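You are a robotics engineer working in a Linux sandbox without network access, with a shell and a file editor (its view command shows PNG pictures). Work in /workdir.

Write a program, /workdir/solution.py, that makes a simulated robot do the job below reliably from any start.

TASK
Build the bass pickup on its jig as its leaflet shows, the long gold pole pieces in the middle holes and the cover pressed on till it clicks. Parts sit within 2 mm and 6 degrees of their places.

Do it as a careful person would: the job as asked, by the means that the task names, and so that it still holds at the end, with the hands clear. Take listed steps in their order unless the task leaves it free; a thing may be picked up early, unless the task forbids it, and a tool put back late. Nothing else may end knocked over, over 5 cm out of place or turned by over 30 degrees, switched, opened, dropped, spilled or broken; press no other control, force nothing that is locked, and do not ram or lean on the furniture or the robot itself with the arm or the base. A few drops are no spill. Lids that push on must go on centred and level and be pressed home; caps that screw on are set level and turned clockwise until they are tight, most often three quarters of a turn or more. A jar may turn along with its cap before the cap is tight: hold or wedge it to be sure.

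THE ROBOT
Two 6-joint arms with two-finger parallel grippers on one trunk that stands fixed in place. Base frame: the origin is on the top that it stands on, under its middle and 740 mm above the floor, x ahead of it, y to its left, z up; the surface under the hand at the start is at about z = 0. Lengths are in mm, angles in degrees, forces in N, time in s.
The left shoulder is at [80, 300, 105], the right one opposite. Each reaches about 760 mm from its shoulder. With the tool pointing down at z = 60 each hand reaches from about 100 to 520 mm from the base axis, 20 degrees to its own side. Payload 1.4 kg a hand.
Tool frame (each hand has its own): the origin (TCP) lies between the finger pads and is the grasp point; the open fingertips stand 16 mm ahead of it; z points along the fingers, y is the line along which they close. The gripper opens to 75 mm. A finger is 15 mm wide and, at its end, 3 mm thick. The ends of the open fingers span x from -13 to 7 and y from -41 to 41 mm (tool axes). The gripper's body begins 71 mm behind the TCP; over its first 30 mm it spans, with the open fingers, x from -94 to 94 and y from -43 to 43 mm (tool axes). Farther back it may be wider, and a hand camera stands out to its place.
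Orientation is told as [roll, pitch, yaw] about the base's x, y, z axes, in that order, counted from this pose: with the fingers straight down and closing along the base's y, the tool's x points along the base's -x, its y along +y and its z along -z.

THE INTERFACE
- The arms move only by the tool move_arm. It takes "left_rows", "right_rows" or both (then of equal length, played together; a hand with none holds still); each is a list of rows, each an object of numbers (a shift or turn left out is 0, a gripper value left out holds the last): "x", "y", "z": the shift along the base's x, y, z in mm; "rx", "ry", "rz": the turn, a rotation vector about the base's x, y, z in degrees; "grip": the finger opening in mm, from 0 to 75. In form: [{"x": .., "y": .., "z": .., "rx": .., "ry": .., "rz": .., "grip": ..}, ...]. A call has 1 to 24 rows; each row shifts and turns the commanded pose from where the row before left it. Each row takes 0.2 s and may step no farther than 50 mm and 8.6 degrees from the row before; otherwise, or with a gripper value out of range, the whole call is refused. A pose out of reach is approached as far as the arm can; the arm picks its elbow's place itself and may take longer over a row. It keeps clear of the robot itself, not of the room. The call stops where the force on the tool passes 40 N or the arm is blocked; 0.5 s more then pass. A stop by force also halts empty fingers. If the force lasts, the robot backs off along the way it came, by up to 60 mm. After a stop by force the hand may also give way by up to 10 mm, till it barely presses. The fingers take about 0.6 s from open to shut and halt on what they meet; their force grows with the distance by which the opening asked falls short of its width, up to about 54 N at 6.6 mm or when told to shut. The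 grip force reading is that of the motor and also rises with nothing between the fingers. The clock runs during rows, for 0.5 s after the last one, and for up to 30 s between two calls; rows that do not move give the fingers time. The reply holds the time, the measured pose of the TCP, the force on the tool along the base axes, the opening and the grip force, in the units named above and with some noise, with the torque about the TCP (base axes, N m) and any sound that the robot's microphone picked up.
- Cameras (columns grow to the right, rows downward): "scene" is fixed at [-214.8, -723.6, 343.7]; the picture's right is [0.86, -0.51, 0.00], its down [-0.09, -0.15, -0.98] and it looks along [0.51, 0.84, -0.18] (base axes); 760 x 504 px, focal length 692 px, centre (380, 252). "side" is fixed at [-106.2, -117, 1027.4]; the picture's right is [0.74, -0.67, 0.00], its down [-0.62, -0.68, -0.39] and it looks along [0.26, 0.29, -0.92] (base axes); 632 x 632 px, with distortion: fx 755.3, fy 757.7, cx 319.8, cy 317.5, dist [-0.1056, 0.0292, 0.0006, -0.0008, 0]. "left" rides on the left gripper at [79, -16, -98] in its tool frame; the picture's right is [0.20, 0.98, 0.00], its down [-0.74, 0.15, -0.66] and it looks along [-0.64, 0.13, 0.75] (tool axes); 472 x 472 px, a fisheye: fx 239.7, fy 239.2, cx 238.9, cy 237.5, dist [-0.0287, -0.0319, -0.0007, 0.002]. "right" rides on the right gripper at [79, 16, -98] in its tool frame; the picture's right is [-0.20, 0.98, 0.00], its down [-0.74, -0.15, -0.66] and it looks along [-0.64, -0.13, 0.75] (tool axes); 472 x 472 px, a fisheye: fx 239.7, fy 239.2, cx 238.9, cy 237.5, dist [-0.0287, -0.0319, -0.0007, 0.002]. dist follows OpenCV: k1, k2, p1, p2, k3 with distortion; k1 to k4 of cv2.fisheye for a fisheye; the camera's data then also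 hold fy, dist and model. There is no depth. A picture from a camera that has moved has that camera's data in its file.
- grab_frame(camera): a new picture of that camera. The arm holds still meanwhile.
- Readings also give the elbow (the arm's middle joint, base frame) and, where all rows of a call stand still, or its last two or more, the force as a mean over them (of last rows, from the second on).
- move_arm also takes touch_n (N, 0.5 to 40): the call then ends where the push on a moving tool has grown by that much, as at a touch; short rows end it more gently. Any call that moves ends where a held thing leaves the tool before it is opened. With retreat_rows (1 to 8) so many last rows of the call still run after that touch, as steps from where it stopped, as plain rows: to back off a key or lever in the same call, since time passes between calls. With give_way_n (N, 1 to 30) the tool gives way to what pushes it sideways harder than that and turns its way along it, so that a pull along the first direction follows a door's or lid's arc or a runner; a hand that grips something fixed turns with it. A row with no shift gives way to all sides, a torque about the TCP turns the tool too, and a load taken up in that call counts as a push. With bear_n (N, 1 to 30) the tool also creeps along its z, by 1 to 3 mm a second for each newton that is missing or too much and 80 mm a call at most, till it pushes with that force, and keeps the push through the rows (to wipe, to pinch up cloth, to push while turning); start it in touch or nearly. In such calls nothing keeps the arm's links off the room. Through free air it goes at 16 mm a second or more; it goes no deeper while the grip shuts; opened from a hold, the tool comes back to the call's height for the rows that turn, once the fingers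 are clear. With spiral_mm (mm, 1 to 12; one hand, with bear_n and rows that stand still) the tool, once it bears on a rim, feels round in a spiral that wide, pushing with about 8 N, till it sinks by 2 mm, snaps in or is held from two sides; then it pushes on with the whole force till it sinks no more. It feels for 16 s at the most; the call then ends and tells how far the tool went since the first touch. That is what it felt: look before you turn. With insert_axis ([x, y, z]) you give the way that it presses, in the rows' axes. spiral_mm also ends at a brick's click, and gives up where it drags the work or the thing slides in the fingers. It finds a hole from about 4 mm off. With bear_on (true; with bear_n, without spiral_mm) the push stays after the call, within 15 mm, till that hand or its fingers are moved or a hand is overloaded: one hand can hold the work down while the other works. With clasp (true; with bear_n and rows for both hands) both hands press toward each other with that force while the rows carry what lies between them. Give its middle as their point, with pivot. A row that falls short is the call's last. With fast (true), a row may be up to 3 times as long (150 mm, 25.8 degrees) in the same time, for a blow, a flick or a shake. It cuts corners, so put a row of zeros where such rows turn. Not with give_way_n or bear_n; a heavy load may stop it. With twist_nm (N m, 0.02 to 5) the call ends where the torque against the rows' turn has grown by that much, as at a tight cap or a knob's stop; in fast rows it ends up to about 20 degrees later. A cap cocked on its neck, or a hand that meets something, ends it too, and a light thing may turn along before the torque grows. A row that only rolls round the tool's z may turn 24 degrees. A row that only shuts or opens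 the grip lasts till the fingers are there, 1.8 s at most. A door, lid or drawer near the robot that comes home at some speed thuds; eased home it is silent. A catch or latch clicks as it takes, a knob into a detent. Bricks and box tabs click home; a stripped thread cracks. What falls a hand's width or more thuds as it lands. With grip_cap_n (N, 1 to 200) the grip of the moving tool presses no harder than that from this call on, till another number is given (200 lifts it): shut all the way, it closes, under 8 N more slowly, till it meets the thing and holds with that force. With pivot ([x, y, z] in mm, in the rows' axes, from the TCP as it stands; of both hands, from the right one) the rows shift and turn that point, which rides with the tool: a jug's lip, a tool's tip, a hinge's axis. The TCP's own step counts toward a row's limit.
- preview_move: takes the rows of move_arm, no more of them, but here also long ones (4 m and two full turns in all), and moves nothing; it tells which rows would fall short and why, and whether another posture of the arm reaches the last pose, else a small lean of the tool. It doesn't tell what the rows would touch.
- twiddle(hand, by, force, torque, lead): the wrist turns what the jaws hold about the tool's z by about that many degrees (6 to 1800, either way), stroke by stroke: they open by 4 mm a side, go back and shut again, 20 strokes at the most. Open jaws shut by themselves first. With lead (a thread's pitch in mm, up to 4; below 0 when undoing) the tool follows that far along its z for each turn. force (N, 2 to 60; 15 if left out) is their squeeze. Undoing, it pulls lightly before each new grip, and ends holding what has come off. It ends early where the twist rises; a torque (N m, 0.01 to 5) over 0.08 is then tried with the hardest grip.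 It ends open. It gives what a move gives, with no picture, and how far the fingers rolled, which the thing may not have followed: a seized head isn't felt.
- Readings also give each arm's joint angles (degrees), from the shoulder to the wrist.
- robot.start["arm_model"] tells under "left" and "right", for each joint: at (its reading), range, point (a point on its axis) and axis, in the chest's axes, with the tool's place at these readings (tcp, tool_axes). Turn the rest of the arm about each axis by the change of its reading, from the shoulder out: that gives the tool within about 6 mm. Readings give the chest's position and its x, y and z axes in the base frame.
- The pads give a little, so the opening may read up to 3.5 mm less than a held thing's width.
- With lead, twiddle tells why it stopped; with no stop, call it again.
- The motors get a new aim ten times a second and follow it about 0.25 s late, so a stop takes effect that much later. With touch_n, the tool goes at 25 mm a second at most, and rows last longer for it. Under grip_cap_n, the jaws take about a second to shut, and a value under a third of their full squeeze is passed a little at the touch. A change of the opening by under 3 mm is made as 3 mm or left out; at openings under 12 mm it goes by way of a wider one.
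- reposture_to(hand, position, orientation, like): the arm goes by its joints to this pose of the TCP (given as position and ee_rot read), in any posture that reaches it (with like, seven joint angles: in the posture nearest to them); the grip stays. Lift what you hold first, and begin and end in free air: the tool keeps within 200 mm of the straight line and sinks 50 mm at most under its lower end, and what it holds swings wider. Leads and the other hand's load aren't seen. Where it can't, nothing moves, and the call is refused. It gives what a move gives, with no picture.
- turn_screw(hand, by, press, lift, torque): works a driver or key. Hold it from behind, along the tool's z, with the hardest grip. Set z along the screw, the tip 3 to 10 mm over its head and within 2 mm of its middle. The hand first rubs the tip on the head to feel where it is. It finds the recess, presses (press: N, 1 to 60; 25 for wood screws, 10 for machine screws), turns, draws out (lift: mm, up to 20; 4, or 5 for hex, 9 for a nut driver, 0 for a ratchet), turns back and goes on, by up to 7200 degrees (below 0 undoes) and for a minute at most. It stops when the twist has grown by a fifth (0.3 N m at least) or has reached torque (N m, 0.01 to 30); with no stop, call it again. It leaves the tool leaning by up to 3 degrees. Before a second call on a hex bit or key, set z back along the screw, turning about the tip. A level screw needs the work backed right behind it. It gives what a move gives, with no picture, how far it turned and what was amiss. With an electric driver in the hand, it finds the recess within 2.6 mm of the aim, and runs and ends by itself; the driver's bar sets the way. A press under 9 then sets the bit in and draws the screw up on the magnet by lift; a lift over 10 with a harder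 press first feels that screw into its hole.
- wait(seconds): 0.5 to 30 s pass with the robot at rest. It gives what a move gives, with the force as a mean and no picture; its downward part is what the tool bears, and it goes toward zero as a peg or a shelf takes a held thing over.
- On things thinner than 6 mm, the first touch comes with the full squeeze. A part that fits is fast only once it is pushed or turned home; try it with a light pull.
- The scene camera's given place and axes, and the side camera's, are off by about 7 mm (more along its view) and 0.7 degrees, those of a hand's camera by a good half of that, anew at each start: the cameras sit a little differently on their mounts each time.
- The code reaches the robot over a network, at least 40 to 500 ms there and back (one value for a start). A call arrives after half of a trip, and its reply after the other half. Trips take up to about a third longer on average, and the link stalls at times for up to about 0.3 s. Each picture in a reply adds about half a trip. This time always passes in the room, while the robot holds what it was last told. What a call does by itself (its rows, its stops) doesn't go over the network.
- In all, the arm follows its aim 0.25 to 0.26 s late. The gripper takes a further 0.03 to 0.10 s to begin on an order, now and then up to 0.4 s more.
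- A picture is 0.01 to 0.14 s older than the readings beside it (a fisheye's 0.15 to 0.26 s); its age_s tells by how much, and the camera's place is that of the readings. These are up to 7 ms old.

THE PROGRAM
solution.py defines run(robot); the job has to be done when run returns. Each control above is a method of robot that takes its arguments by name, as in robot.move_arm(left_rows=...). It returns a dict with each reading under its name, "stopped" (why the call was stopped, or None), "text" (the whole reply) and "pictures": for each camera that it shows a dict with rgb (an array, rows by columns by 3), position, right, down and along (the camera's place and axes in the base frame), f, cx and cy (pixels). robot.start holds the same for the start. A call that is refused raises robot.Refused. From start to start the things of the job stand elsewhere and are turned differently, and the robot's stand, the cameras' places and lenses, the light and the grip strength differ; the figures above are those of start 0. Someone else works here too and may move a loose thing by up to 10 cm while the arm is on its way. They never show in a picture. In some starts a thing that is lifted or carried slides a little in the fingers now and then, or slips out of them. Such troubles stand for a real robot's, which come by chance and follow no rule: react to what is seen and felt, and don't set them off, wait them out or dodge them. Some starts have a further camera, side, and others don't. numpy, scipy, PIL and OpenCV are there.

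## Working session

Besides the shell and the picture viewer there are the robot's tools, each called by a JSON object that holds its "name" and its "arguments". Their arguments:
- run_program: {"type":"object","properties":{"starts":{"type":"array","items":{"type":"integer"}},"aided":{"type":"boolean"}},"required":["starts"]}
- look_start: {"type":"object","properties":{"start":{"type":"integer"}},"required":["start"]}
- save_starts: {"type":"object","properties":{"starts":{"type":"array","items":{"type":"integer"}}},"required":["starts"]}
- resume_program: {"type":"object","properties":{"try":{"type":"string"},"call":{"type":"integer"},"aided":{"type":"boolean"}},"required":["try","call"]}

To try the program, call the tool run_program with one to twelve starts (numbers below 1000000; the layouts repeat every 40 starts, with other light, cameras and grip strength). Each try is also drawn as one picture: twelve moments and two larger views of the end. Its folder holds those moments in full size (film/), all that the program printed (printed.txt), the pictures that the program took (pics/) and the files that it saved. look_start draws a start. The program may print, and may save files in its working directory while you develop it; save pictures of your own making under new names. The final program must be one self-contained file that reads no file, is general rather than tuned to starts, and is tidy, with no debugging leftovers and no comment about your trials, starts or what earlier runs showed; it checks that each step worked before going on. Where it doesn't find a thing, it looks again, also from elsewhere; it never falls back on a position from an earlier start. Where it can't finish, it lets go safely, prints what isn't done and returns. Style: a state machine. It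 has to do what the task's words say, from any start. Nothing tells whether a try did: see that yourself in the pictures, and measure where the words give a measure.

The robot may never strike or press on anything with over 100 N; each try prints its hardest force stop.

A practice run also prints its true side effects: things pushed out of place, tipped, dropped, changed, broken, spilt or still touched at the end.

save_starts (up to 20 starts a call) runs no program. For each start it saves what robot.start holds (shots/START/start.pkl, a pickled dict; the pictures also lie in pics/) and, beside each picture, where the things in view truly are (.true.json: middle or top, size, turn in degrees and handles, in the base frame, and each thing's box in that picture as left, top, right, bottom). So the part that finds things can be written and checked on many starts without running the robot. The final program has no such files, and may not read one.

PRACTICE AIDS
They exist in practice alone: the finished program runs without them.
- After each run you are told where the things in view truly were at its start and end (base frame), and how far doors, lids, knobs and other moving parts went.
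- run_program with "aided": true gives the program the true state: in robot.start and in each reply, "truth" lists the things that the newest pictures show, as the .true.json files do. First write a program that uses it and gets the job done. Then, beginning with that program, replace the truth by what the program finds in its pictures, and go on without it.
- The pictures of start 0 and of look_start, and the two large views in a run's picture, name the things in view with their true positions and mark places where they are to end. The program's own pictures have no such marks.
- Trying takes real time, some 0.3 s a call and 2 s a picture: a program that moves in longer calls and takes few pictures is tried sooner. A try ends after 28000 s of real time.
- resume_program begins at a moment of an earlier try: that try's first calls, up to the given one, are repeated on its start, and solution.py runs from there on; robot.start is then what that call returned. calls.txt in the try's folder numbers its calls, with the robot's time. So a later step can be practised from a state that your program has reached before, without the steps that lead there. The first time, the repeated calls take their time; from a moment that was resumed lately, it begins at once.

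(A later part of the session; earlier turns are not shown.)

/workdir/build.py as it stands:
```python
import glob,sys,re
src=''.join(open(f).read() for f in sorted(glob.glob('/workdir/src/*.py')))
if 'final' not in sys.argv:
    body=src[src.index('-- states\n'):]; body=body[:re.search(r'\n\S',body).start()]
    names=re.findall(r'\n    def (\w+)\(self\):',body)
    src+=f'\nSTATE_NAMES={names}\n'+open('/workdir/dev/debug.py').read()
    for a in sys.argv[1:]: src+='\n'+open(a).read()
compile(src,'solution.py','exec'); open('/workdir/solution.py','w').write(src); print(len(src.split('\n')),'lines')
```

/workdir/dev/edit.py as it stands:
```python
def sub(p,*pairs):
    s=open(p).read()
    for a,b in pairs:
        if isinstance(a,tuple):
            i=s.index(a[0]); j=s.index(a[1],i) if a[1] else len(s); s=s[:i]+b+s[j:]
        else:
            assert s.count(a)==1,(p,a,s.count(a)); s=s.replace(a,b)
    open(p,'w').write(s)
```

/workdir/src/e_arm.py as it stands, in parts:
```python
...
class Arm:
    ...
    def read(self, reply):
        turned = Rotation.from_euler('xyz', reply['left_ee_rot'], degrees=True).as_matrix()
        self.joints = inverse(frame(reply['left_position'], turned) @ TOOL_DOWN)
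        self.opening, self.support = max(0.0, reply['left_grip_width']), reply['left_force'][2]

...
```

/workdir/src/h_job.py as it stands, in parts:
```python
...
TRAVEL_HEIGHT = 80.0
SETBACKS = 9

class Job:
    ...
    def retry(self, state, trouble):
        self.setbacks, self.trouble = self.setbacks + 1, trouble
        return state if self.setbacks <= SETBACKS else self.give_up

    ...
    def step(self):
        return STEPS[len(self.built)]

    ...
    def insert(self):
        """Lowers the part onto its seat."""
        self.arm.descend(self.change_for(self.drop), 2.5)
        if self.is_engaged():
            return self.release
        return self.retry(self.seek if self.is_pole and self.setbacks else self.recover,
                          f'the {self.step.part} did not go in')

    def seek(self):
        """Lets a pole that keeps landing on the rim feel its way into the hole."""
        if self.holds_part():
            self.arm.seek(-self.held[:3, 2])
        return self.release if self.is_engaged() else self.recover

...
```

```bash
cd /workdir && sed -n 175,340p runs/027_start98/log.txt | grep -v "arrive q\|fit@.*sight_jig" | sed -E 's/ off \[.*//; s/ +/ /g; s/\[ /[/g; s/\.00//g' | cut -c1-150
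```

```text
 detect@326 rack [221.81 -64.49 -2.11 -0.48 -0.12 147.47] sup 0.98 col 0.86 seen 0.84 d398
 detect@326 cover [344 100.45 -1.58 -0.31 -0.17 98.55] sup 1 col 1 seen 1 d337
STATE inspect 2
 #327 t167 move n15 [299.9, 253.7, 108.3] F [1.0, 1.0, 3.2] g 74.7 0.1 
 detect@328 black coil [326.34 246.49 -0.34 0.69 -0.26 120.03] sup 0.98 col 1 seen 1 d214
 detect@328 cover [343.82 100.20 -1.75 -0.28 -0.30 98.55] sup 1 col 1 seen 1 d266
STATE approach 2
 #329 t170 move n2 [300.0, 253.6, 107.4] F [0.6, 0.7, 4.6] g 35.7 0.0 
 >plan after 1 ('cost 4.5', False, array([0, 0, 10]), array([0, -0, 0]))
 #331 t176 move n21 [300.5, 255.2, 53.7] F [0.4, 1.4, 2.9] g 35.7 0.1 
 fit@332 sight_source d [-0.15 -0.95 0.26 -0.62 -0.11 -0.08] sup 0.95 col 1 seen 1
 >approach error [-1.28 1.01 12.30 -0.06 0.18 0.21]
 #333 t179 move n11 [301.4, 254.5, 41.4] F [0.5, 1.5, 3.2] g 35.7 0.1 
 fit@334 sight_source d [-0.44 0.06 0.06 -0.09 0.16 -0] sup 0.95 col 1 seen 1
 >approach error [-0.42 0.32 -0.14 -0.34 0.10 0.01]
STATE take 2
 #335 t182 move n7 [300.8, 254.3, 26.3] F [0.5, 1.4, 2.8] g 35.7 0.0 
 #336 t183 move n2 [301.1, 254.4, 26.2] F [0.4, 1.3, 4.7] g 21.9 60.4 
 fit@337 sight_source d [-0.13 0.81 -0.13 -0.02 0.09 -0.02] sup 0.95 col 0.99 seen 0.78
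 #338 t185 move n7 [301.8, 254.0, 40.1] F [0.7, 1.2, -4.4] g 21.9 60.1 
STATE align 2
 #339 t187 move n6 [302.8, 254.3, 97.8] F [-0.4, 0.8, -4.3] g 21.9 60.0 
 fit@340 sight_held d [0.03 0.02 -0.03 -0.07 0.05 0.07] sup 0.89 col 1 seen 0.78
 fit@340 sight_held d [0.03 -0.06 -0.03 0.22 0.05 0] sup 0.88 col 1 seen 0.78
 #341 t191 move n15 [209.1, 130.3, 79.3] F [1.4, 0.7, 2.9] g 21.9 60.5 
 fit@342 sight_held d [-0.04 -0.02 0.09 0.21 -0.09 0.01] sup 0.57 col 1 seen 0.78
 fit@342 sight_held d [-0.11 -0.03 0.18 0.76 -0.04 0.02] sup 0.55 col 1 seen 0.78
 >align error [1.09 -0.54 8.06 1.09 -0.78 7.11 0.71]
 #343 t194 move n10 [210.0, 132.5, 71.0] F [1.7, -0.2, 2.5] g 21.9 60.5 
 fit@344 sight_held d [-0.18 -0 0.19 0.26 0.08 -0.06] sup 0.63 col 1 seen 0.78
 fit@344 sight_held d [-0.31 -0.04 0.37 1.08 0.22 -0.03] sup 0.64 col 1 seen 0.78
 >align error [-1.37 0.32 -0.42 -1.37 0.28 -0.38 0.10]
 #345 t197 move n11 [210.0, 131.2, 71.4] F [0.8, -0.1, 1.8] g 21.9 60.4 
 fit@346 sight_held d [-0.01 0.05 0 0.14 0.09 0.06] sup 0.73 col 1 seen 0.78
 fit@346 sight_held d [-0.03 0.01 0.01 0.99 0.12 0.04] sup 0.73 col 1 seen 0.78
 >align error [0.06 0.09 0.10 0.06 0.49 -0.09 0.34]
STATE insert 2
 #347 t199 move n6 [209.5, 131.6, 66.0] F [2.1, -0.6, 6.8] g 21.9 60.2 
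 fit@348 sight_held d [-0 0.02 -0.01 0 -0.07 -0.03] sup 0.77 col 1 seen 0.78
 fit@348 sight_held d [0.01 -0.03 -0.02 0.76 -0.12 -0.03] sup 0.78 col 1 seen 0.78
 >insert error [-0.51 -0.32 9.78 -0.52 0.04 9.15]
RETRY 2 the black coil did not go in
STATE recover 2
 #349 t202 move n8 [209.7, 131.9, 98.4] F [0.7, -0.1, -3.7] g 21.9 59.9 
STATE align 2
 fit@350 sight_held d [-0.01 -0.02 0.09 -0.03 -0 0.01] sup 0.59 col 1 seen 0.78
 fit@350 sight_held d [-0.02 -0.07 0.11 0.68 -0.04 -0.04] sup 0.58 col 1 seen 0.78
 #351 t205 move n12 [209.7, 130.2, 80.2] F [1.1, 0.5, 2.2] g 21.9 60.0 
 fit@352 sight_held d [0.08 0.01 -0.12 -0.01 0.10 0.06] sup 0.67 col 1 seen 0.78
 fit@352 sight_held d [0.14 -0.02 -0.20 0.72 0.05 0.06] sup 0.68 col 1 seen 0.78
 >align error [1.21 -0.41 8.83 1.21 -0.47 8.09 0.55]
 #353 t208 move n10 [209.3, 131.3, 71.5] F [2.2, 1.0, 2.8] g 21.9 59.7 
 fit@354 sight_held d [-0.06 -0.02 0.06 0.07 -0.07 -0.09] sup 0.72 col 1 seen 0.78
 fit@354 sight_held d [-0.07 -0.04 0.07 0.90 -0.08 -0.05] sup 0.72 col 1 seen 0.78
 >align error [-0.12 -0.28 -0.10 -0.13 -0.62 0.15 0.32]
 #355 t211 move n11 [211.2, 130.8, 73.7] F [1.3, 0.6, 4.9] g 21.9 60.0 
 fit@356 sight_held d [-0.10 -0.01 0.09 0.06 0.03 0.01] sup 0.65 col 1 seen 0.78
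 fit@356 sight_held d [-0.20 -0.04 0.21 1.09 0.12 -0.01] sup 0.65 col 1 seen 0.78
 >align error [0.60 1.31 2.05 0.60 1.52 2.39 0.50]
 #357 t215 move n11 [209.7, 131.5, 70.0] F [1.5, 0.4, 2.3] g 21.9 60.0 
 fit@358 sight_held d [0.09 0.07 -0.09 0.01 0.10 0.06] sup 0.67 col 1 seen 0.78
 fit@358 sight_held d [0.14 0.03 -0.14 0.88 0.06 0.08] sup 0.66 col 1 seen 0.78
 >align error [-0.07 -0.37 -1.93 -0.08 0.01 -2.21 0.21]
 #359 t218 move n11 [209.5, 131.5, 70.4] F [1.5, 0.4, 2.8] g 21.9 59.9 
 fit@360 sight_held d [0.01 0.02 -0.06 -0.06 -0.01 0.01] sup 0.63 col 1 seen 0.78
 fit@360 sight_held d [0.05 0.02 -0.10 0.73 -0.05 0.04] sup 0.63 col 1 seen 0.78
 >align error [-0.27 -0.18 -1.40 -0.27 -0.14 -1.76 0.43]
STATE insert 2
 #361 t220 move n5 [209.5, 131.9, 66.1] F [2.5, -1.0, 6.6] g 21.9 59.8 
 fit@362 sight_held d [-0.02 0.01 -0.04 -0.08 -0.14 -0.01] sup 0.71 col 1 seen 0.79
 fit@362 sight_held d [0 0.03 -0.07 0.65 -0.17 0.03] sup 0.70 col 1 seen 0.78
 >insert error [-0.70 -0.46 9.40 -0.70 -0.33 9.22]
RETRY 2 the black coil did not go in
STATE recover 2
 #363 t223 move n8 [210.0, 132.5, 98.8] F [1.0, 1.3, -5.0] g 21.9 59.5 
STATE align 2
 fit@364 sight_held d [0.06 -0.06 0.06 0.05 -0.05 -0.08] sup 0.63 col 1 seen 0.78
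 fit@364 sight_held d [0.08 -0.04 0.05 0.78 -0.09 -0.08] sup 0.62 col 1 seen 0.78
 #365 t226 move n12 [209.3, 130.9, 78.4] F [1.6, 1.2, 3.2] g 21.9 59.7 
 fit@366 sight_held d [-0.07 0.01 0.03 0.10 0.12 0.08] sup 0.62 col 1 seen 0.78
 fit@366 sight_held d [-0.14 0.01 0.12 1 0.20 0.06] sup 0.64 col 1 seen 0.78
 >align error [0.37 -0.82 6.78 0.37 -0.77 6.32 0.59]
 #367 t229 move n11 [211.0, 131.5, 72.2] F [1.7, 0.0, 3.1] g 21.9 59.7 
 fit@368 sight_held d [0.06 0.02 -0.08 -0.07 0.12 0.05] sup 0.62 col 1 seen 0.78
 fit@368 sight_held d [0.10 0.01 -0.13 0.70 0.12 0.09] sup 0.62 col 1 seen 0.78
 >align error [0 0.91 0.41 0 1.17 0.25 0.13]
 #369 t233 move n11 [209.4, 131.3, 72.7] F [1.1, 0.3, 3.1] g 21.9 60.3 
 fit@370 sight_held d [0.04 0.02 -0.04 -0.14 -0.05 0.02] sup 0.66 col 1 seen 0.78
 fit@370 sight_held d [0.09 -0.01 -0.09 0.50 -0.13 0.07] sup 0.65 col 1 seen 0.79
 >align error [0.31 -0.40 0.42 0.31 -0.55 0.41 0.21]
STATE insert 2
 #371 t235 move n6 [209.6, 131.3, 66.0] F [2.4, -1.2, 7.6] g 21.9 59.8 
 fit@372 sight_held d [-0.05 0.01 0.01 0.04 -0.11 -0.02] sup 0.70 col 1 seen 0.79
 fit@372 sight_held d [-0.07 0.05 0.04 0.73 -0.12 0.08] sup 0.71 col 1 seen 0.79
 >insert error [-0.06 -0.29 9.20 -0.06 -0.41 9.23]
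RETRY 2 the black coil did not go in
STATE recover 2
 #373 t237 move n8 [210.6, 130.7, 98.1] F [1.0, 0.9, -4.1] g 21.9 60.6 
STATE set_down 2
 #374 t242 move n18 [300.7, 254.9, 40.1] F [1.3, 0.5, 3.1] g 21.9 59.9 
 #375 t243 move n4 [301.3, 254.4, 35.9] F [0.7, 0.2, 4.1] g 21.9 59.7 
 #376 t244 move n4 [300.7, 254.4, 32.2] F [1.1, 0.4, 2.5] g 21.9 59.6 
 #377 t246 move n4 [300.2, 254.0, 27.6] F [1.3, 1.6, 2.7] g 21.9 60.1 
 #378 t247 move n4 [300.5, 254.0, 25.9] F [1.8, 0.2, 4.9] g 21.9 60.4 
 #379 t249 move n4 [300.4, 254.0, 25.7] F [2.9, -0.5, 8.7] g 21.9 59.5 
 #380 t250 move n2 [299.6, 254.2, 20.4] F [0.8, 0.2, 2.9] g 36.0 0.0 
STATE inspect 2
 #381 t252 move n9 [301.1, 254.5, 99.1] F [-0.4, 1.1, -4.1] g 36.0 0.0 
 #382 t257 move n21 [298.7, 251.6, 107.6] F [0.3, 2.1, 3.7] g 75.0 0.1 
 detect@383 black coil [323.15 245.47 0.21 -1.32 1.17 -60.05] sup 0.98 col 1 seen 1 d213
 detect@383 cover [342.08 99.75 -1.95 0.20 -0.39 98.50] sup 1 col 1 seen 1 d265
STATE approach 2
 #384 t260 move n2 [298.5, 251.7, 106.5] F [-0.2, 1.5, 1.7] g 36.0 0.0 
 >plan after 1 ('cost 4.6', False, array([0, 0, 10]), array([0, -0, 0]))
 #386 t267 move n21 [298.6, 254.1, 52.8] F [0.0, 1.0, 3.0] g 36.0 0.1 
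 fit@387 sight_source d [0.42 1.73 -0.13 0.62 -0.51 -0.33] sup 0.97 col 1 seen 1
 >approach error [-1.30 2.19 11.24 0.53 0.21 0.31]
 #388 t270 move n11 [300.6, 254.2, 40.8] F [1.6, 0.3, 3.4] g 36.0 0.2 
 fit@389 sight_source d [0.08 -0.29 -0.48 0.25 0.09 -0.02] sup 0.93 col 1 seen 1
 >approach error [-0.51 -0.25 -0.73 -0.47 -0.16 0.07]
```

```bash
cd /workdir && cat v.py | head -50; python v.py 027_start98 372 370 s=2 box=120,150,400,430
```

```text
# usage: v.py run n n n ... [s=scale] [raw] [box=a,b,c,d] [c=cols] [g=gamma]; run:n also allowed
exec(open('/workdir/dev/lib.py').read())
o=dict(a.split('=') for a in sys.argv[2:] if '=' in a); ims=[]; C={}
for a in sys.argv[2:]:
    if '=' in a or a=='raw': continue
    run,n=a.split(':') if ':' in a else (sys.argv[1],a); n=int(n)
    if run not in C: C[run]=loadrun(run)
    d,L=C[run]; v=getview(d,L,n); items=[]
    for e in fitsof(L,n):
        X=v.hand@inv(e[3]); items.append((mkshape(e[5]),X@e[10][0],Shape(solids=e[8]).at(X).solids))
    box=np.array([int(x) for x in o.get('box','70,30,400,330').split(',')])
    ims.append(draw(v,[] if 'raw' in sys.argv else items,float(o.get('s',1.75)),box,gamma=float(o.get('g',.8)),text=f'{run}:{n}'))
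tile(ims,cols=int(o.get('c',3)))
```

View /workdir/pics/a.png

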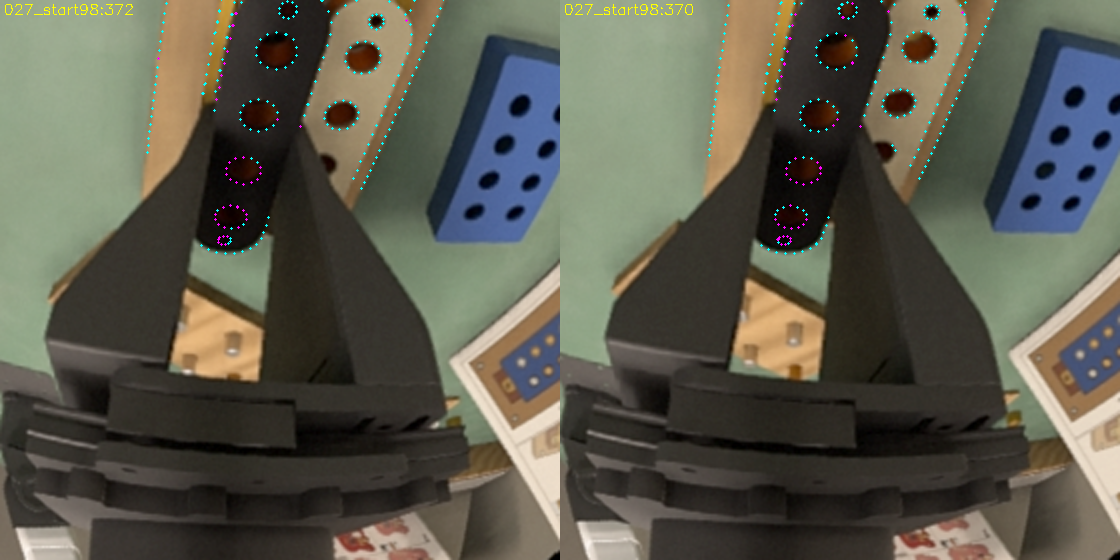

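```bash
cd /workdir && python - <<'E'
exec(open('dev/edit.py').read())
sub('src/h_job.py',
("""        return self.retry(self.seek if self.is_pole and self.setbacks else self.recover,
                          f'the {self.step.part} did not go in')
""","""        return self.retry(self.seek if self.setbacks else self.recover, f'the {self.step.part} did not go in')
"""),
('''"""Lets a pole that keeps landing on the rim feel its way into the hole."""''','''"""Lets a part that keeps landing on a rim or on the pins feel its way down."""'''),
("SETBACKS = 9","SETBACKS = 12"))
E
python build.py
```

```text
1527 lines
```

{"name": "run_program", "arguments": {"starts": [98,200,201,202,203,204,205,206,207,208,209,210]}}

```text
start 98: the program ran to its end; ended at 682 s after 620 calls; force stops 0; side effects: none; picture: runs/028_start98/film.png
truly, at the start (base frame, mm): brass baseplate middle [274.0, 219.0, 23.0], turned 50.0 degrees; black coil middle [300.0, 246.0, 8.0], turned -60.0 degrees; cream coil middle [52.0, 138.0, 8.0], turned -171.0 degrees; short silver pole piece middle [169.0, -76.0, 16.0], turned -122.0 degrees; long gold pole piece middle [260.0, -83.0, 17.0], turned -122.0 degrees; long gold pole piece middle [158.0, -19.0, 17.0], turned -122.0 degrees; short silver pole piece middle [203.0, -97.0, 16.0], turned -122.0 degrees; short silver pole piece middle [226.0, -61.0, 16.0], turned -122.0 degrees; long gold pole piece middle [135.0, -55.0, 17.0], turned -122.0 degrees; long gold pole piece middle [237.0, -118.0, 17.0], turned -122.0 degrees; short silver pole piece middle [192.0, -40.0, 16.0], turned -122.0 degrees; blue pickup cover middle [318.0, 99.0, 9.0], turned -81.0 degrees; white pickguard middle [431.0, -248.0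, 16.0], turned -90.0 degrees; cream pickup ring middle [335.0, -292.0, 18.0], turned -90.0 degrees; ribbed parts board middle [380.0, -250.0, 7.0], turned -90.0 degrees; cream pickup ring middle [335.0, -208.0, 18.0], turned -90.0 degrees
truly, at the end (base frame, mm): brass baseplate middle [210.0, 110.0, 35.0], turned -90.0 degrees; black coil middle [198.0, 111.0, 39.0], turned -90.0 degrees; cream coil middle [222.0, 111.0, 39.0], turned -90.0 degrees; short silver pole piece middle [198.0, 82.0, 40.0], turned -150.0 degrees; long gold pole piece middle [222.0, 120.0, 42.0], turned -60.0 degrees; long gold pole piece middle [198.0, 121.0, 42.0], turned -149.0 degrees; short silver pole piece middle [222.0, 82.0, 40.0], turned -148.0 degrees; short silver pole piece middle [222.0, 139.0, 40.0], turned -59.0 degrees; long gold pole piece middle [198.0, 101.0, 42.0], turned -137.0 degrees; long gold pole piece middle [222.0, 101.0, 42.0], turned -59.0 degrees; short silver pole piece middle [198.0, 139.0, 40.0], turned -57.0 degrees; blue pickup cover middle [210.0, 110.0, 40.0], turned -90.0 degrees; cream pickup ring middle [335.0, -292.0, 18.0], turned -90.0 degrees; ribbed parts board middle [380.0, -250.0, 7.0], turned -90.0 degrees; white pickguard middle [431.0, -248.0, 16.0], turned -90.0 degrees; preamp battery middle [225.0, -325.0, 9.0], turned 0.0 degrees
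built 12 calls 620 sim 682 real 1272 click 1 ['5:ver pole did not go in', '5:ver pole did not go in', '5:ver pole did not go in', '9:old pole did not go in']

start 200: the simulator could not run this start; take another

start 201: the program ran to its end; ended at 705 s after 342 calls; force stops 0; side effects: none; picture: runs/028_start201/film.png
truly, at the start (base frame, mm): brass baseplate middle [212.0, 317.0, 17.0], turned 150.0 degrees; black coil middle [109.0, 20.0, 8.0], turned 84.0 degrees; cream coil middle [381.0, 241.0, 8.0], turned -79.0 degrees; short silver pole piece middle [339.0, -75.0, 16.0], turned -73.0 degrees; long gold pole piece middle [403.0, -11.0, 17.0], turned -73.0 degrees; long gold pole piece middle [288.0, -47.0, 17.0], turned -73.0 degrees; short silver pole piece middle [377.0, -63.0, 16.0], turned -73.0 degrees; short silver pole piece middle [365.0, -23.0, 16.0], turned -73.0 degrees; long gold pole piece middle [301.0, -87.0, 17.0], turned -73.0 degrees; long gold pole piece middle [415.0, -51.0, 17.0], turned -73.0 degrees; short silver pole piece middle [326.0, -35.0, 16.0], turned -73.0 degrees; blue pickup cover middle [380.0, 114.0, 9.0], turned -124.0 degrees; cream pickup ring middle [385.0, -292.0, 18.0], turned -90.0 degrees; ribbed parts board middle [430.0, -250.0, 7.0], turned -90.0 degrees; cream pickup ring middle [385.0, -208.0, 18.0], turned -90.0 degrees; white pickguard middle [481.0, -248.0, 16.0], turned -90.0 degrees
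truly, at the end (base frame, mm): brass baseplate middle [260.0, 111.0, 35.0], turned 90.0 degrees; black coil middle [248.0, 111.0, 39.0], turned 90.0 degrees; cream coil middle [271.0, 111.0, 39.0], turned -90.0 degrees; short silver pole piece middle [272.0, 139.0, 40.0], turned -13.0 degrees; long gold pole piece middle [248.0, 101.0, 42.0], turned -120.0 degrees; long gold pole piece middle [271.0, 101.0, 42.0], turned -15.0 degrees; short silver pole piece middle [247.0, 139.0, 40.0], turned -14.0 degrees; short silver pole piece middle [247.0, 82.0, 40.0], turned -120.0 degrees; long gold pole piece middle [271.0, 120.0, 42.0], turned -14.0 degrees; long gold pole piece middle [248.0, 120.0, 42.0], turned -30.0 degrees; short silver pole piece middle [271.0, 82.0, 40.0], turned -104.0 degrees; blue pickup cover middle [260.0, 110.0, 40.0], turned 89.0 degrees; cream pickup ring middle [385.0, -292.0, 18.0], turned -90.0 degrees; preamp battery middle [275.0, -325.0, 9.0], turned 0.0 degrees; ribbed parts board middle [430.0, -250.0, 7.0], turned -90.0 degrees; black pickup middle [275.0, -260.0, 10.0], turned -90.0 degrees
built 12 calls 342 sim 704 real 1099 click 1 ['3:ver pole did not go in']

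start 202: the program ran to its end; ended at 643 s after 371 calls; force stops 0; side effects: none; picture: runs/028_start202/film.png
truly, at the start (base frame, mm): brass baseplate middle [55.0, 483.0, 22.0], turned -52.0 degrees; black coil middle [75.0, 494.0, 8.0], turned -101.0 degrees; cream coil middle [412.0, 596.0, 8.0], turned -124.0 degrees; short silver pole piece middle [235.0, 231.0, 16.0], turned -115.0 degrees; long gold pole piece middle [325.0, 235.0, 17.0], turned -115.0 degrees; long gold pole piece middle [216.0, 286.0, 17.0], turned -115.0 degrees; short silver pole piece middle [272.0, 214.0, 16.0], turned -115.0 degrees; short silver pole piece middle [289.0, 252.0, 16.0], turned -115.0 degrees; long gold pole piece middle [199.0, 247.0, 17.0], turned -115.0 degrees; long gold pole piece middle [308.0, 197.0, 17.0], turned -115.0 degrees; short silver pole piece middle [253.0, 269.0, 16.0], turned -115.0 degrees; blue pickup cover middle [401.0, 434.0, 9.0], turned -66.0 degrees; pole piece holder middle [262.0, 241.0, 6.0], turned -115.0 degrees; bass pickup leaflet middle [588.0, 378.0, 133.0], turned -95.0 degrees; cream pickup ring middle [385.0, 92.0, 18.0], turned -90.0 degrees; guitar body leaflet middle [643.0, -275.0, 183.0], turned -90.0 degrees
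truly, at the end (base frame, mm): brass baseplate middle [260.0, 410.0, 35.0], turned -90.0 degrees; black coil middle [248.0, 410.0, 39.0], turned -90.0 degrees; cream coil middle [272.0, 410.0, 39.0], turned -90.0 degrees; short silver pole piece middle [249.0, 381.0, 40.0], turned -121.0 degrees; long gold pole piece middle [273.0, 419.0, 42.0], turned -104.0 degrees; long gold pole piece middle [248.0, 419.0, 42.0], turned -148.0 degrees; short silver pole piece middle [272.0, 381.0, 40.0], turned -90.0 degrees; short silver pole piece middle [273.0, 438.0, 40.0], turned -103.0 degrees; long gold pole piece middle [248.0, 400.0, 42.0], turned -134.0 degrees; long gold pole piece middle [272.0, 400.0, 42.0], turned -90.0 degrees; short silver pole piece middle [248.0, 438.0, 40.0], turned -133.0 degrees; blue pickup cover middle [261.0, 410.0, 40.0], turned 90.0 degrees; pole piece holder middle [262.0, 241.0, 6.0], turned -114.0 degrees; baseplate rest middle [235.0, 578.0, 8.0], turned -90.0 degrees; guitar bridge middle [280.0, -540.0, 8.0], turned -90.0 degrees; guitar body leaflet middle [643.0, -275.0, 183.0], turned -90.0 degrees
built 12 calls 371 sim 642 real 1075 click 1 ['8:old pole did not go in']

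start 203: the program ran to its end; ended at 652 s after 354 calls; force stops 0; side effects: none; picture: runs/028_start203/film.png
truly, at the start (base frame, mm): brass baseplate middle [380.0, 224.0, 23.0], turned 166.0 degrees; black coil middle [134.0, 138.0, 8.0], turned -163.0 degrees; cream coil middle [395.0, 228.0, 8.0], turned -156.0 degrees; short silver pole piece middle [341.0, -83.0, 16.0], turned -99.0 degrees; long gold pole piece middle [426.0, -54.0, 17.0], turned -99.0 degrees; long gold pole piece middle [307.0, -36.0, 17.0], turned -99.0 degrees; short silver pole piece middle [380.0, -89.0, 16.0], turned -99.0 degrees; short silver pole piece middle [387.0, -48.0, 16.0], turned -99.0 degrees; long gold pole piece middle [301.0, -77.0, 17.0], turned -99.0 degrees; long gold pole piece middle [420.0, -95.0, 17.0], turned -99.0 degrees; short silver pole piece middle [347.0, -42.0, 16.0], turned -99.0 degrees; blue pickup cover middle [358.0, 60.0, 9.0], turned 96.0 degrees; cream pickup ring middle [385.0, -292.0, 18.0], turned -90.0 degrees; ribbed parts board middle [430.0, -250.0, 7.0], turned -90.0 degrees; cream pickup ring middle [385.0, -208.0, 18.0], turned -90.0 degrees; white pickguard middle [481.0, -248.0, 16.0], turned -90.0 degrees
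truly, at the end (base frame, mm): brass baseplate middle [260.0, 110.0, 35.0], turned 90.0 degrees; black coil middle [247.0, 110.0, 39.0], turned 90.0 degrees; cream coil middle [271.0, 110.0, 39.0], turned 90.0 degrees; short silver pole piece middle [247.0, 82.0, 40.0], turned -135.0 degrees; long gold pole piece middle [271.0, 120.0, 42.0], turned -53.0 degrees; long gold pole piece middle [247.0, 120.0, 42.0], turned -45.0 degrees; short silver pole piece middle [271.0, 81.0, 40.0], turned -45.0 degrees; short silver pole piece middle [271.0, 138.0, 40.0], turned -60.0 degrees; long gold pole piece middle [247.0, 101.0, 42.0], turned -45.0 degrees; long gold pole piece middle [271.0, 100.0, 42.0], turned -44.0 degrees; short silver pole piece middle [247.0, 139.0, 40.0], turned -45.0 degrees; blue pickup cover middle [260.0, 110.0, 40.0], turned 90.0 degrees; cream pickup ring middle [385.0, -292.0, 18.0], turned -90.0 degrees; preamp battery middle [275.0, -325.0, 9.0], turned 0.0 degrees; black pickup middle [275.0, -260.0, 10.0], turned -90.0 degrees; ribbed parts board middle [430.0, -250.0, 7.0], turned -90.0 degrees
built 12 calls 354 sim 652 real 1100 click 1 ['1:et over the cream coil', '3:ver pole did not go in']

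start 204: the program ran to its end; ended at 664 s after 375 calls; force stops 0; side effects: none; picture: runs/028_start204/film.png
truly, at the start (base frame, mm): brass baseplate middle [351.0, 55.0, 25.0], turned 158.0 degrees; black coil middle [155.0, 224.0, 8.0], turned -73.0 degrees; cream coil middle [379.0, 215.0, 8.0], turned 144.0 degrees; short silver pole piece middle [317.0, -96.0, 16.0], turned -70.0 degrees; long gold pole piece middle [378.0, -29.0, 17.0], turned -70.0 degrees; long gold pole piece middle [265.0, -71.0, 17.0], turned -70.0 degrees; short silver pole piece middle [355.0, -82.0, 16.0], turned -70.0 degrees; short silver pole piece middle [340.0, -43.0, 16.0], turned -70.0 degrees; long gold pole piece middle [280.0, -110.0, 17.0], turned -70.0 degrees; long gold pole piece middle [392.0, -68.0, 17.0], turned -70.0 degrees; short silver pole piece middle [303.0, -57.0, 16.0], turned -70.0 degrees; blue pickup cover middle [379.0, 105.0, 9.0], turned -94.0 degrees; cream pickup ring middle [385.0, -292.0, 18.0], turned -90.0 degrees; ribbed parts board middle [430.0, -250.0, 7.0], turned -90.0 degrees; cream pickup ring middle [385.0, -208.0, 18.0], turned -90.0 degrees; white pickguard middle [481.0, -248.0, 16.0], turned -90.0 degrees
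truly, at the end (base frame, mm): brass baseplate middle [260.0, 111.0, 35.0], turned 90.0 degrees; black coil middle [248.0, 110.0, 39.0], turned -90.0 degrees; cream coil middle [272.0, 110.0, 39.0], turned 90.0 degrees; short silver pole piece middle [272.0, 139.0, 40.0], turned -15.0 degrees; long gold pole piece middle [248.0, 101.0, 42.0], turned -105.0 degrees; long gold pole piece middle [272.0, 101.0, 42.0], turned -59.0 degrees; short silver pole piece middle [248.0, 139.0, 40.0], turned -15.0 degrees; short silver pole piece middle [248.0, 82.0, 40.0], turned -104.0 degrees; long gold pole piece middle [272.0, 120.0, 42.0], turned -104.0 degrees; long gold pole piece middle [248.0, 120.0, 42.0], turned -15.0 degrees; short silver pole piece middle [272.0, 82.0, 40.0], turned -105.0 degrees; blue pickup cover middle [260.0, 110.0, 40.0], turned -90.0 degrees; cream pickup ring middle [385.0, -292.0, 18.0], turned -90.0 degrees; preamp battery middle [275.0, -325.0, 9.0], turned 0.0 degrees; black pickup middle [275.0, -260.0, 10.0], turned -90.0 degrees; ribbed parts board middle [430.0, -250.0, 7.0], turned -90.0 degrees
built 12 calls 375 sim 664 real 1081 click 1 ['2: now the measured one)']

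start 205: the program ran to its end; ended at 616 s after 313 calls; force stops 0; side effects: none; picture: runs/028_start205/film.png
truly, at the start (base frame, mm): brass baseplate middle [417.0, 74.0, 26.0], turned 70.0 degrees; black coil middle [112.0, 149.0, 8.0], turned -106.0 degrees; cream coil middle [375.0, 316.0, 8.0], turned -114.0 degrees; short silver pole piece middle [243.0, -98.0, 16.0], turned -81.0 degrees; long gold pole piece middle [315.0, -44.0, 17.0], turned -81.0 degrees; long gold pole piece middle [197.0, -62.0, 17.0], turned -81.0 degrees; short silver pole piece middle [282.0, -91.0, 16.0], turned -81.0 degrees; short silver pole piece middle [276.0, -50.0, 16.0], turned -81.0 degrees; long gold pole piece middle [203.0, -104.0, 17.0], turned -81.0 degrees; long gold pole piece middle [322.0, -85.0, 17.0], turned -81.0 degrees; short silver pole piece middle [236.0, -56.0, 16.0], turned -81.0 degrees; blue pickup cover middle [397.0, 91.0, 9.0], turned -73.0 degrees; cream pickup ring middle [385.0, -292.0, 18.0], turned -90.0 degrees; ribbed parts board middle [430.0, -250.0, 7.0], turned -90.0 degrees; cream pickup ring middle [385.0, -208.0, 18.0], turned -90.0 degrees; white pickguard middle [481.0, -248.0, 16.0], turned -90.0 degrees
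truly, at the end (base frame, mm): brass baseplate middle [260.0, 110.0, 35.0], turned 90.0 degrees; black coil middle [248.0, 111.0, 39.0], turned -90.0 degrees; cream coil middle [272.0, 111.0, 39.0], turned 90.0 degrees; short silver pole piece middle [272.0, 139.0, 40.0], turned -12.0 degrees; long gold pole piece middle [248.0, 101.0, 42.0], turned -30.0 degrees; long gold pole piece middle [272.0, 102.0, 42.0], turned -15.0 degrees; short silver pole piece middle [248.0, 139.0, 40.0], turned -31.0 degrees; short silver pole piece middle [248.0, 82.0, 40.0], turned -120.0 degrees; long gold pole piece middle [272.0, 120.0, 42.0], turned -14.0 degrees; long gold pole piece middle [248.0, 120.0, 42.0], turned -30.0 degrees; short silver pole piece middle [272.0, 82.0, 40.0], turned -31.0 degrees; blue pickup cover middle [260.0, 110.0, 40.0], turned -90.0 degrees; cream pickup ring middle [385.0, -292.0, 18.0], turned -90.0 degrees; preamp battery middle [275.0, -325.0, 9.0], turned 0.0 degrees; black pickup middle [275.0, -260.0, 10.0], turned -90.0 degrees; ribbed parts board middle [430.0, -250.0, 7.0], turned -90.0 degrees
built 12 calls 313 sim 616 real 957 click 1 []

start 206: the program ran to its end; ended at 785 s after 346 calls; force stops 0; side effects: none; picture: runs/028_start206/film.png
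truly, at the start (base frame, mm): brass baseplate middle [213.0, 208.0, 20.0], turned -97.0 degrees; black coil middle [365.0, 311.0, 8.0], turned 174.0 degrees; cream coil middle [385.0, 214.0, 8.0], turned -57.0 degrees; short silver pole piece middle [311.0, -54.0, 16.0], turned -83.0 degrees; long gold pole piece middle [386.0, -3.0, 17.0], turned -83.0 degrees; long gold pole piece middle [266.0, -17.0, 17.0], turned -83.0 degrees; short silver pole piece middle [351.0, -49.0, 16.0], turned -83.0 degrees; short silver pole piece middle [346.0, -8.0, 16.0], turned -83.0 degrees; long gold pole piece middle [271.0, -59.0, 17.0], turned -83.0 degrees; long gold pole piece middle [391.0, -45.0, 17.0], turned -83.0 degrees; short silver pole piece middle [306.0, -12.0, 16.0], turned -83.0 degrees; blue pickup cover middle [375.0, 93.0, 9.0], turned -95.0 degrees; cream pickup ring middle [385.0, -292.0, 18.0], turned -90.0 degrees; ribbed parts board middle [430.0, -250.0, 7.0], turned -90.0 degrees; cream pickup ring middle [385.0, -208.0, 18.0], turned -90.0 degrees; white pickguard middle [481.0, -248.0, 16.0], turned -90.0 degrees
truly, at the end (base frame, mm): brass baseplate middle [260.0, 110.0, 35.0], turned -90.0 degrees; black coil middle [248.0, 111.0, 39.0], turned 90.0 degrees; cream coil middle [272.0, 111.0, 39.0], turned -90.0 degrees; short silver pole piece middle [272.0, 140.0, 40.0], turned -31.0 degrees; long gold pole piece middle [248.0, 101.0, 42.0], turned -104.0 degrees; long gold pole piece middle [272.0, 101.0, 42.0], turned -30.0 degrees; short silver pole piece middle [248.0, 139.0, 40.0], turned -33.0 degrees; short silver pole piece middle [248.0, 82.0, 40.0], turned -135.0 degrees; long gold pole piece middle [272.0, 120.0, 42.0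], turned -31.0 degrees; long gold pole piece middle [248.0, 120.0, 42.0], turned -14.0 degrees; short silver pole piece middle [272.0, 82.0, 40.0], turned -31.0 degrees; blue pickup cover middle [260.0, 110.0, 40.0], turned -90.0 degrees; cream pickup ring middle [385.0, -292.0, 18.0], turned -90.0 degrees; preamp battery middle [275.0, -325.0, 9.0], turned 0.0 degrees; black pickup middle [275.0, -260.0, 10.0], turned -90.0 degrees; ribbed parts board middle [430.0, -250.0, 7.0], turned -90.0 degrees
built 12 calls 346 sim 785 real 1290 click 1 ['3:ver pole did not go in', '3:ver pole did not go in']

start 207: the program ran to its end; ended at 592 s after 334 calls; force stops 0; side effects: none; picture: runs/028_start207/film.png
truly, at the start (base frame, mm): brass baseplate middle [153.0, 459.0, 22.0], turned -23.0 degrees; black coil middle [303.0, 518.0, 8.0], turned -142.0 degrees; cream coil middle [367.0, 414.0, 8.0], turned -106.0 degrees; short silver pole piece middle [243.0, 148.0, 16.0], turned -89.0 degrees; long gold pole piece middle [323.0, 191.0, 17.0], turned -89.0 degrees; long gold pole piece middle [203.0, 190.0, 17.0], turned -89.0 degrees; short silver pole piece middle [283.0, 149.0, 16.0], turned -89.0 degrees; short silver pole piece middle [283.0, 191.0, 16.0], turned -89.0 degrees; long gold pole piece middle [203.0, 148.0, 17.0], turned -89.0 degrees; long gold pole piece middle [323.0, 149.0, 17.0], turned -89.0 degrees; short silver pole piece middle [243.0, 190.0, 16.0], turned -89.0 degrees; blue pickup cover middle [366.0, 277.0, 9.0], turned -99.0 degrees; bass pickup leaflet middle [527.0, 326.0, 133.0], turned -87.0 degrees; pole piece holder middle [263.0, 170.0, 6.0], turned -89.0 degrees; cream pickup ring middle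 [385.0, -92.0, 18.0], turned -90.0 degrees; preamp battery middle [275.0, -125.0, 9.0], turned 0.0 degrees
truly, at the end (base frame, mm): brass baseplate middle [260.0, 310.0, 35.0], turned -90.0 degrees; black coil middle [248.0, 310.0, 39.0], turned -90.0 degrees; cream coil middle [272.0, 311.0, 39.0], turned -90.0 degrees; short silver pole piece middle [272.0, 339.0, 40.0], turned -44.0 degrees; long gold pole piece middle [248.0, 301.0, 42.0], turned -59.0 degrees; long gold pole piece middle [272.0, 301.0, 42.0], turned -44.0 degrees; short silver pole piece middle [248.0, 339.0, 40.0], turned -45.0 degrees; short silver pole piece middle [248.0, 282.0, 40.0], turned -59.0 degrees; long gold pole piece middle [272.0, 320.0, 42.0], turned -30.0 degrees; long gold pole piece middle [248.0, 320.0, 42.0], turned -60.0 degrees; short silver pole piece middle [272.0, 282.0, 40.0], turned -58.0 degrees; blue pickup cover middle [260.0, 310.0, 40.0], turned 90.0 degrees; pole piece holder middle [264.0, 169.0, 6.0], turned -89.0 degrees; baseplate rest middle [189.0, 482.0, 8.0], turned -112.0 degrees; bass pickup leaflet middle [527.0, 326.0, 133.0], turned -87.0 degrees; guitar body leaflet middle [643.0, -375.0, 183.0], turned -90.0 degrees
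built 12 calls 334 sim 592 real 980 click 1 ['4:ver pole did not go in', '4:ver pole did not go in', '8:old pole did not go in']

start 208: the program ran to its end; ended at 1210 s after 453 calls; force stops 0; side effects: none; picture: runs/028_start208/film.png
truly, at the start (base frame, mm): brass baseplate middle [385.0, 226.0, 17.0], turned -46.0 degrees; black coil middle [62.0, 150.0, 8.0], turned 93.0 degrees; cream coil middle [154.0, 107.0, 8.0], turned 18.0 degrees; short silver pole piece middle [285.0, -76.0, 16.0], turned -65.0 degrees; long gold pole piece middle [339.0, -4.0, 17.0], turned -65.0 degrees; long gold pole piece middle [231.0, -55.0, 17.0], turned -65.0 degrees; short silver pole piece middle [321.0, -59.0, 16.0], turned -65.0 degrees; short silver pole piece middle [303.0, -21.0, 16.0], turned -65.0 degrees; long gold pole piece middle [249.0, -93.0, 17.0], turned -65.0 degrees; long gold pole piece middle [357.0, -42.0, 17.0], turned -65.0 degrees; short silver pole piece middle [267.0, -38.0, 16.0], turned -65.0 degrees; blue pickup cover middle [372.0, 137.0, 9.0], turned -97.0 degrees; cream pickup ring middle [385.0, -292.0, 18.0], turned -90.0 degrees; ribbed parts board middle [430.0, -250.0, 7.0], turned -90.0 degrees; cream pickup ring middle [385.0, -208.0, 18.0], turned -90.0 degrees; white pickguard middle [481.0, -248.0, 16.0], turned -90.0 degrees
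truly, at the end (base frame, mm): brass baseplate middle [260.0, 110.0, 35.0], turned -90.0 degrees; black coil middle [247.0, 110.0, 39.0], turned 90.0 degrees; cream coil middle [272.0, 110.0, 39.0], turned 90.0 degrees; short silver pole piece middle [285.0, -76.0, 16.0], turned -65.0 degrees; long gold pole piece middle [339.0, -4.0, 17.0], turned -65.0 degrees; long gold pole piece middle [231.0, -55.0, 17.0], turned -65.0 degrees; short silver pole piece middle [321.0, -59.0, 16.0], turned -65.0 degrees; short silver pole piece middle [303.0, -21.0, 16.0], turned -65.0 degrees; long gold pole piece middle [249.0, -93.0, 17.0], turned -65.0 degrees; long gold pole piece middle [357.0, -42.0, 17.0], turned -65.0 degrees; short silver pole piece middle [267.0, -38.0, 16.0], turned -65.0 degrees; blue pickup cover middle [372.0, 137.0, 9.0], turned -97.0 degrees; cream pickup ring middle [385.0, -292.0, 18.0], turned -90.0 degrees; preamp battery middle [275.0, -325.0, 9.0], turned 0.0 degrees; black pickup middle [275.0, -260.0, 10.0], turned -90.0 degrees; ribbed parts board middle [430.0, -250.0, 7.0], turned -90.0 degrees
Stopped because the rack was not found.
Not done: silver pole, silver pole, silver pole, silver pole, gold pole, gold pole, gold pole, gold pole, cover
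built 3 calls 453 sim 1210 real 1509 click 0 ['0: now the measured one)', '0:s not seen on its seat', '0:get over the baseplate', '0:where it had been seen', '0:aseplate was not found', '0:where it had been seen', '2: now the measured one)', '3:the rack was not found']

start 209: the program ran to its end; ended at 697 s after 369 calls; force stops 0; side effects: none; picture: runs/028_start209/film.png
truly, at the start (base frame, mm): brass baseplate middle [131.0, 126.0, 23.0], turned 147.0 degrees; black coil middle [157.0, 161.0, 8.0], turned 69.0 degrees; cream coil middle [365.0, 324.0, 8.0], turned 38.0 degrees; short silver pole piece middle [180.0, -66.0, 16.0], turned -103.0 degrees; long gold pole piece middle [267.0, -44.0, 17.0], turned -103.0 degrees; long gold pole piece middle [150.0, -16.0, 17.0], turned -103.0 degrees; short silver pole piece middle [219.0, -75.0, 16.0], turned -103.0 degrees; short silver pole piece middle [228.0, -35.0, 16.0], turned -103.0 degrees; long gold pole piece middle [141.0, -57.0, 17.0], turned -103.0 degrees; long gold pole piece middle [257.0, -85.0, 17.0], turned -103.0 degrees; short silver pole piece middle [189.0, -25.0, 16.0], turned -103.0 degrees; blue pickup cover middle [378.0, 138.0, 9.0], turned 2.0 degrees; cream pickup ring middle [385.0, -292.0, 18.0], turned -90.0 degrees; ribbed parts board middle [430.0, -250.0, 7.0], turned -90.0 degrees; cream pickup ring middle [385.0, -208.0, 18.0], turned -90.0 degrees; white pickguard middle [481.0, -248.0, 16.0], turned -90.0 degrees
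truly, at the end (base frame, mm): brass baseplate middle [260.0, 111.0, 35.0], turned 90.0 degrees; black coil middle [248.0, 111.0, 39.0], turned 90.0 degrees; cream coil middle [272.0, 110.0, 39.0], turned -90.0 degrees; short silver pole piece middle [248.0, 82.0, 40.0], turned -122.0 degrees; long gold pole piece middle [273.0, 120.0, 42.0], turned -45.0 degrees; long gold pole piece middle [248.0, 120.0, 42.0], turned -121.0 degrees; short silver pole piece middle [272.0, 82.0, 40.0], turned -121.0 degrees; short silver pole piece middle [273.0, 139.0, 40.0], turned -32.0 degrees; long gold pole piece middle [248.0, 101.0, 42.0], turned -104.0 degrees; long gold pole piece middle [273.0, 100.0, 42.0], turned -121.0 degrees; short silver pole piece middle [248.0, 139.0, 40.0], turned -122.0 degrees; blue pickup cover middle [260.0, 110.0, 40.0], turned -90.0 degrees; cream pickup ring middle [385.0, -292.0, 18.0], turned -90.0 degrees; preamp battery middle [275.0, -325.0, 9.0], turned 0.0 degrees; black pickup middle [275.0, -260.0, 10.0], turned -90.0 degrees; ribbed parts board middle [430.0, -250.0, 7.0], turned -90.0 degrees
built 12 calls 369 sim 697 real 1228 click 1 ['6:ver pole did not go in', '6:ver pole did not go in']

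start 210: the program ran to its end; ended at 644 s after 339 calls; force stops 0; side effects: none; picture: runs/028_start210/film.png
truly, at the start (base frame, mm): brass baseplate middle [407.0, 104.0, 26.0], turned 77.0 degrees; black coil middle [324.0, 262.0, 8.0], turned 100.0 degrees; cream coil middle [449.0, 319.0, 8.0], turned 67.0 degrees; short silver pole piece middle [156.0, -87.0, 16.0], turned -116.0 degrees; long gold pole piece middle [247.0, -84.0, 17.0], turned -116.0 degrees; long gold pole piece middle [139.0, -31.0, 17.0], turned -116.0 degrees; short silver pole piece middle [192.0, -104.0, 16.0], turned -116.0 degrees; short silver pole piece middle [211.0, -66.0, 16.0], turned -116.0 degrees; long gold pole piece middle [120.0, -69.0, 17.0], turned -116.0 degrees; long gold pole piece middle [228.0, -122.0, 17.0], turned -116.0 degrees; short silver pole piece middle [175.0, -49.0, 16.0], turned -116.0 degrees; blue pickup cover middle [413.0, 73.0, 9.0], turned -72.0 degrees; cream pickup ring middle [385.0, -292.0, 18.0], turned -90.0 degrees; ribbed parts board middle [430.0, -250.0, 7.0], turned -90.0 degrees; cream pickup ring middle [385.0, -208.0, 18.0], turned -90.0 degrees; white pickguard middle [481.0, -248.0, 16.0], turned -90.0 degrees
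truly, at the end (base frame, mm): brass baseplate middle [260.0, 110.0, 35.0], turned 90.0 degrees; black coil middle [247.0, 110.0, 39.0], turned 90.0 degrees; cream coil middle [271.0, 109.0, 39.0], turned -90.0 degrees; short silver pole piece middle [248.0, 81.0, 40.0], turned -135.0 degrees; long gold pole piece middle [272.0, 119.0, 42.0], turned -58.0 degrees; long gold pole piece middle [247.0, 119.0, 42.0], turned -45.0 degrees; short silver pole piece middle [271.0, 81.0, 40.0], turned -44.0 degrees; short silver pole piece middle [271.0, 138.0, 40.0], turned -45.0 degrees; long gold pole piece middle [247.0, 100.0, 42.0], turned -45.0 degrees; long gold pole piece middle [271.0, 100.0, 42.0], turned -148.0 degrees; short silver pole piece middle [247.0, 138.0, 40.0], turned -41.0 degrees; blue pickup cover middle [260.0, 110.0, 40.0], turned -90.0 degrees; cream pickup ring middle [385.0, -292.0, 18.0], turned -90.0 degrees; preamp battery middle [275.0, -325.0, 9.0], turned 0.0 degrees; black pickup middle [275.0, -260.0, 10.0], turned -90.0 degrees; ribbed parts board middle [430.0, -250.0, 7.0], turned -90.0 degrees
built 12 calls 339 sim 644 real 1134 click 1 ['5:ver pole did not go in', '5:ver pole did not go in', '5:ver pole did not go in']
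```

```bash
cd /workdir && grep -n "RETRY\|STATE" runs/028_start208/log.txt | sed -E 's/ +/ /g; s/\[ /[/g' | cut -c1-110 | awk '/STATE/{printf "%s %s%s; ", $1,$2,$3; next}{print "\n" $0}' | sed 's/:STATE//g' | cut -c1-600; grep "STATE" runs/028_start208/log.txt | awk 'NR%8==0' | cut -c1-100
```

```text
1 make_room0; 3 calibrate0; 6 study_jig0; 38 search0; 39 inspect0; 44 approach0; 55 take0; 60 align0; 
66:RETRY 0 the arm was stopped (stopped in row 15 (left hand): the held thing left the tool; the commanded pos
67 recover0; 70 check0; 
75:RETRY 0 the baseplate was not seen on its seat
76 search0; 77 inspect0; 83 approach0; 
90:RETRY 0 the fingers did not get over the baseplate
91 inspect0; 
98:RETRY 0 the baseplate was not where it had been seen
99 search0; 
128:RETRY 0 the baseplate was not found
129 search0; 138 inspect0; 
143:RETRY 0 the baseplate was not where it had been seen
144 search0; 153 inspect0; 159 approach0; 170 take0; 175 align0; 191 insert0; 197 release0; 199 check0; 206 search1; 207 inspect1; 213 approach1; 224 take1; 229 align1; 254 insert1; 261 release1; 263 check1; 271 search2; 272 inspect2; 277 approach2; 288 take2; 293 align2; 
295:RETRY 2 the arm was stopped (stopped in row 6 (left hand): the held thing left the tool; the commanded pos
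296 recover2; 298 search2; 299 inspect2; 304 approach2; 315 take2; 320 align2; 345 insert2; 352 release2; 354 check2; 362 search3; 
388:RETRY 3 the rack was not found
389 search3; 
415:RETRY 3 the rack was not found
416 search3; 
443:RETRY 3 the rack was not found
444 search3; 
471:RETRY 3 the rack was not found
472 search3; 
498:RETRY 3 the rack was not found
499 search3; 
526:RETRY 3 the rack was not found
527 search3; 
554:RETRY 3 the rack was not found
555 search3; 
581:RETRY 3 the rack was not found
582 search3; 
609:RETRY 3 the rack was not found
610 search3; 
637:RETRY 3 the rack was not found
638 search3; 
664:RETRY 3 the rack was not found
665 search3; 
692:RETRY 3 the rack was not found
693 search3; 
719:RETRY 3 the rack was not found
720 give_up3; 
STATE align 0 off [-0.00 -0.30 -0.37 -1.56  0.43 -2.99]
STATE search 0 off [ 0.00 -0.35 -0.17 -1.67  0.46 -3.04]
STATE release 0 off [-0.02 -0.12 -0.27 -1.49  0.31 -2.98]
STATE release 1 off [-0.00 -0.27 -0.15 -1.38  0.32 -3.01]
STATE search 2 off [ 0.01 -0.22 -0.12 -1.76  0.36 -3.23]
STATE search 3 off [ 0.01 -0.26  0.01 -1.90  0.33 -3.23]
STATE search 3 off [ 0.01 -0.22 -0.53 -1.39  0.28 -3.29]
```

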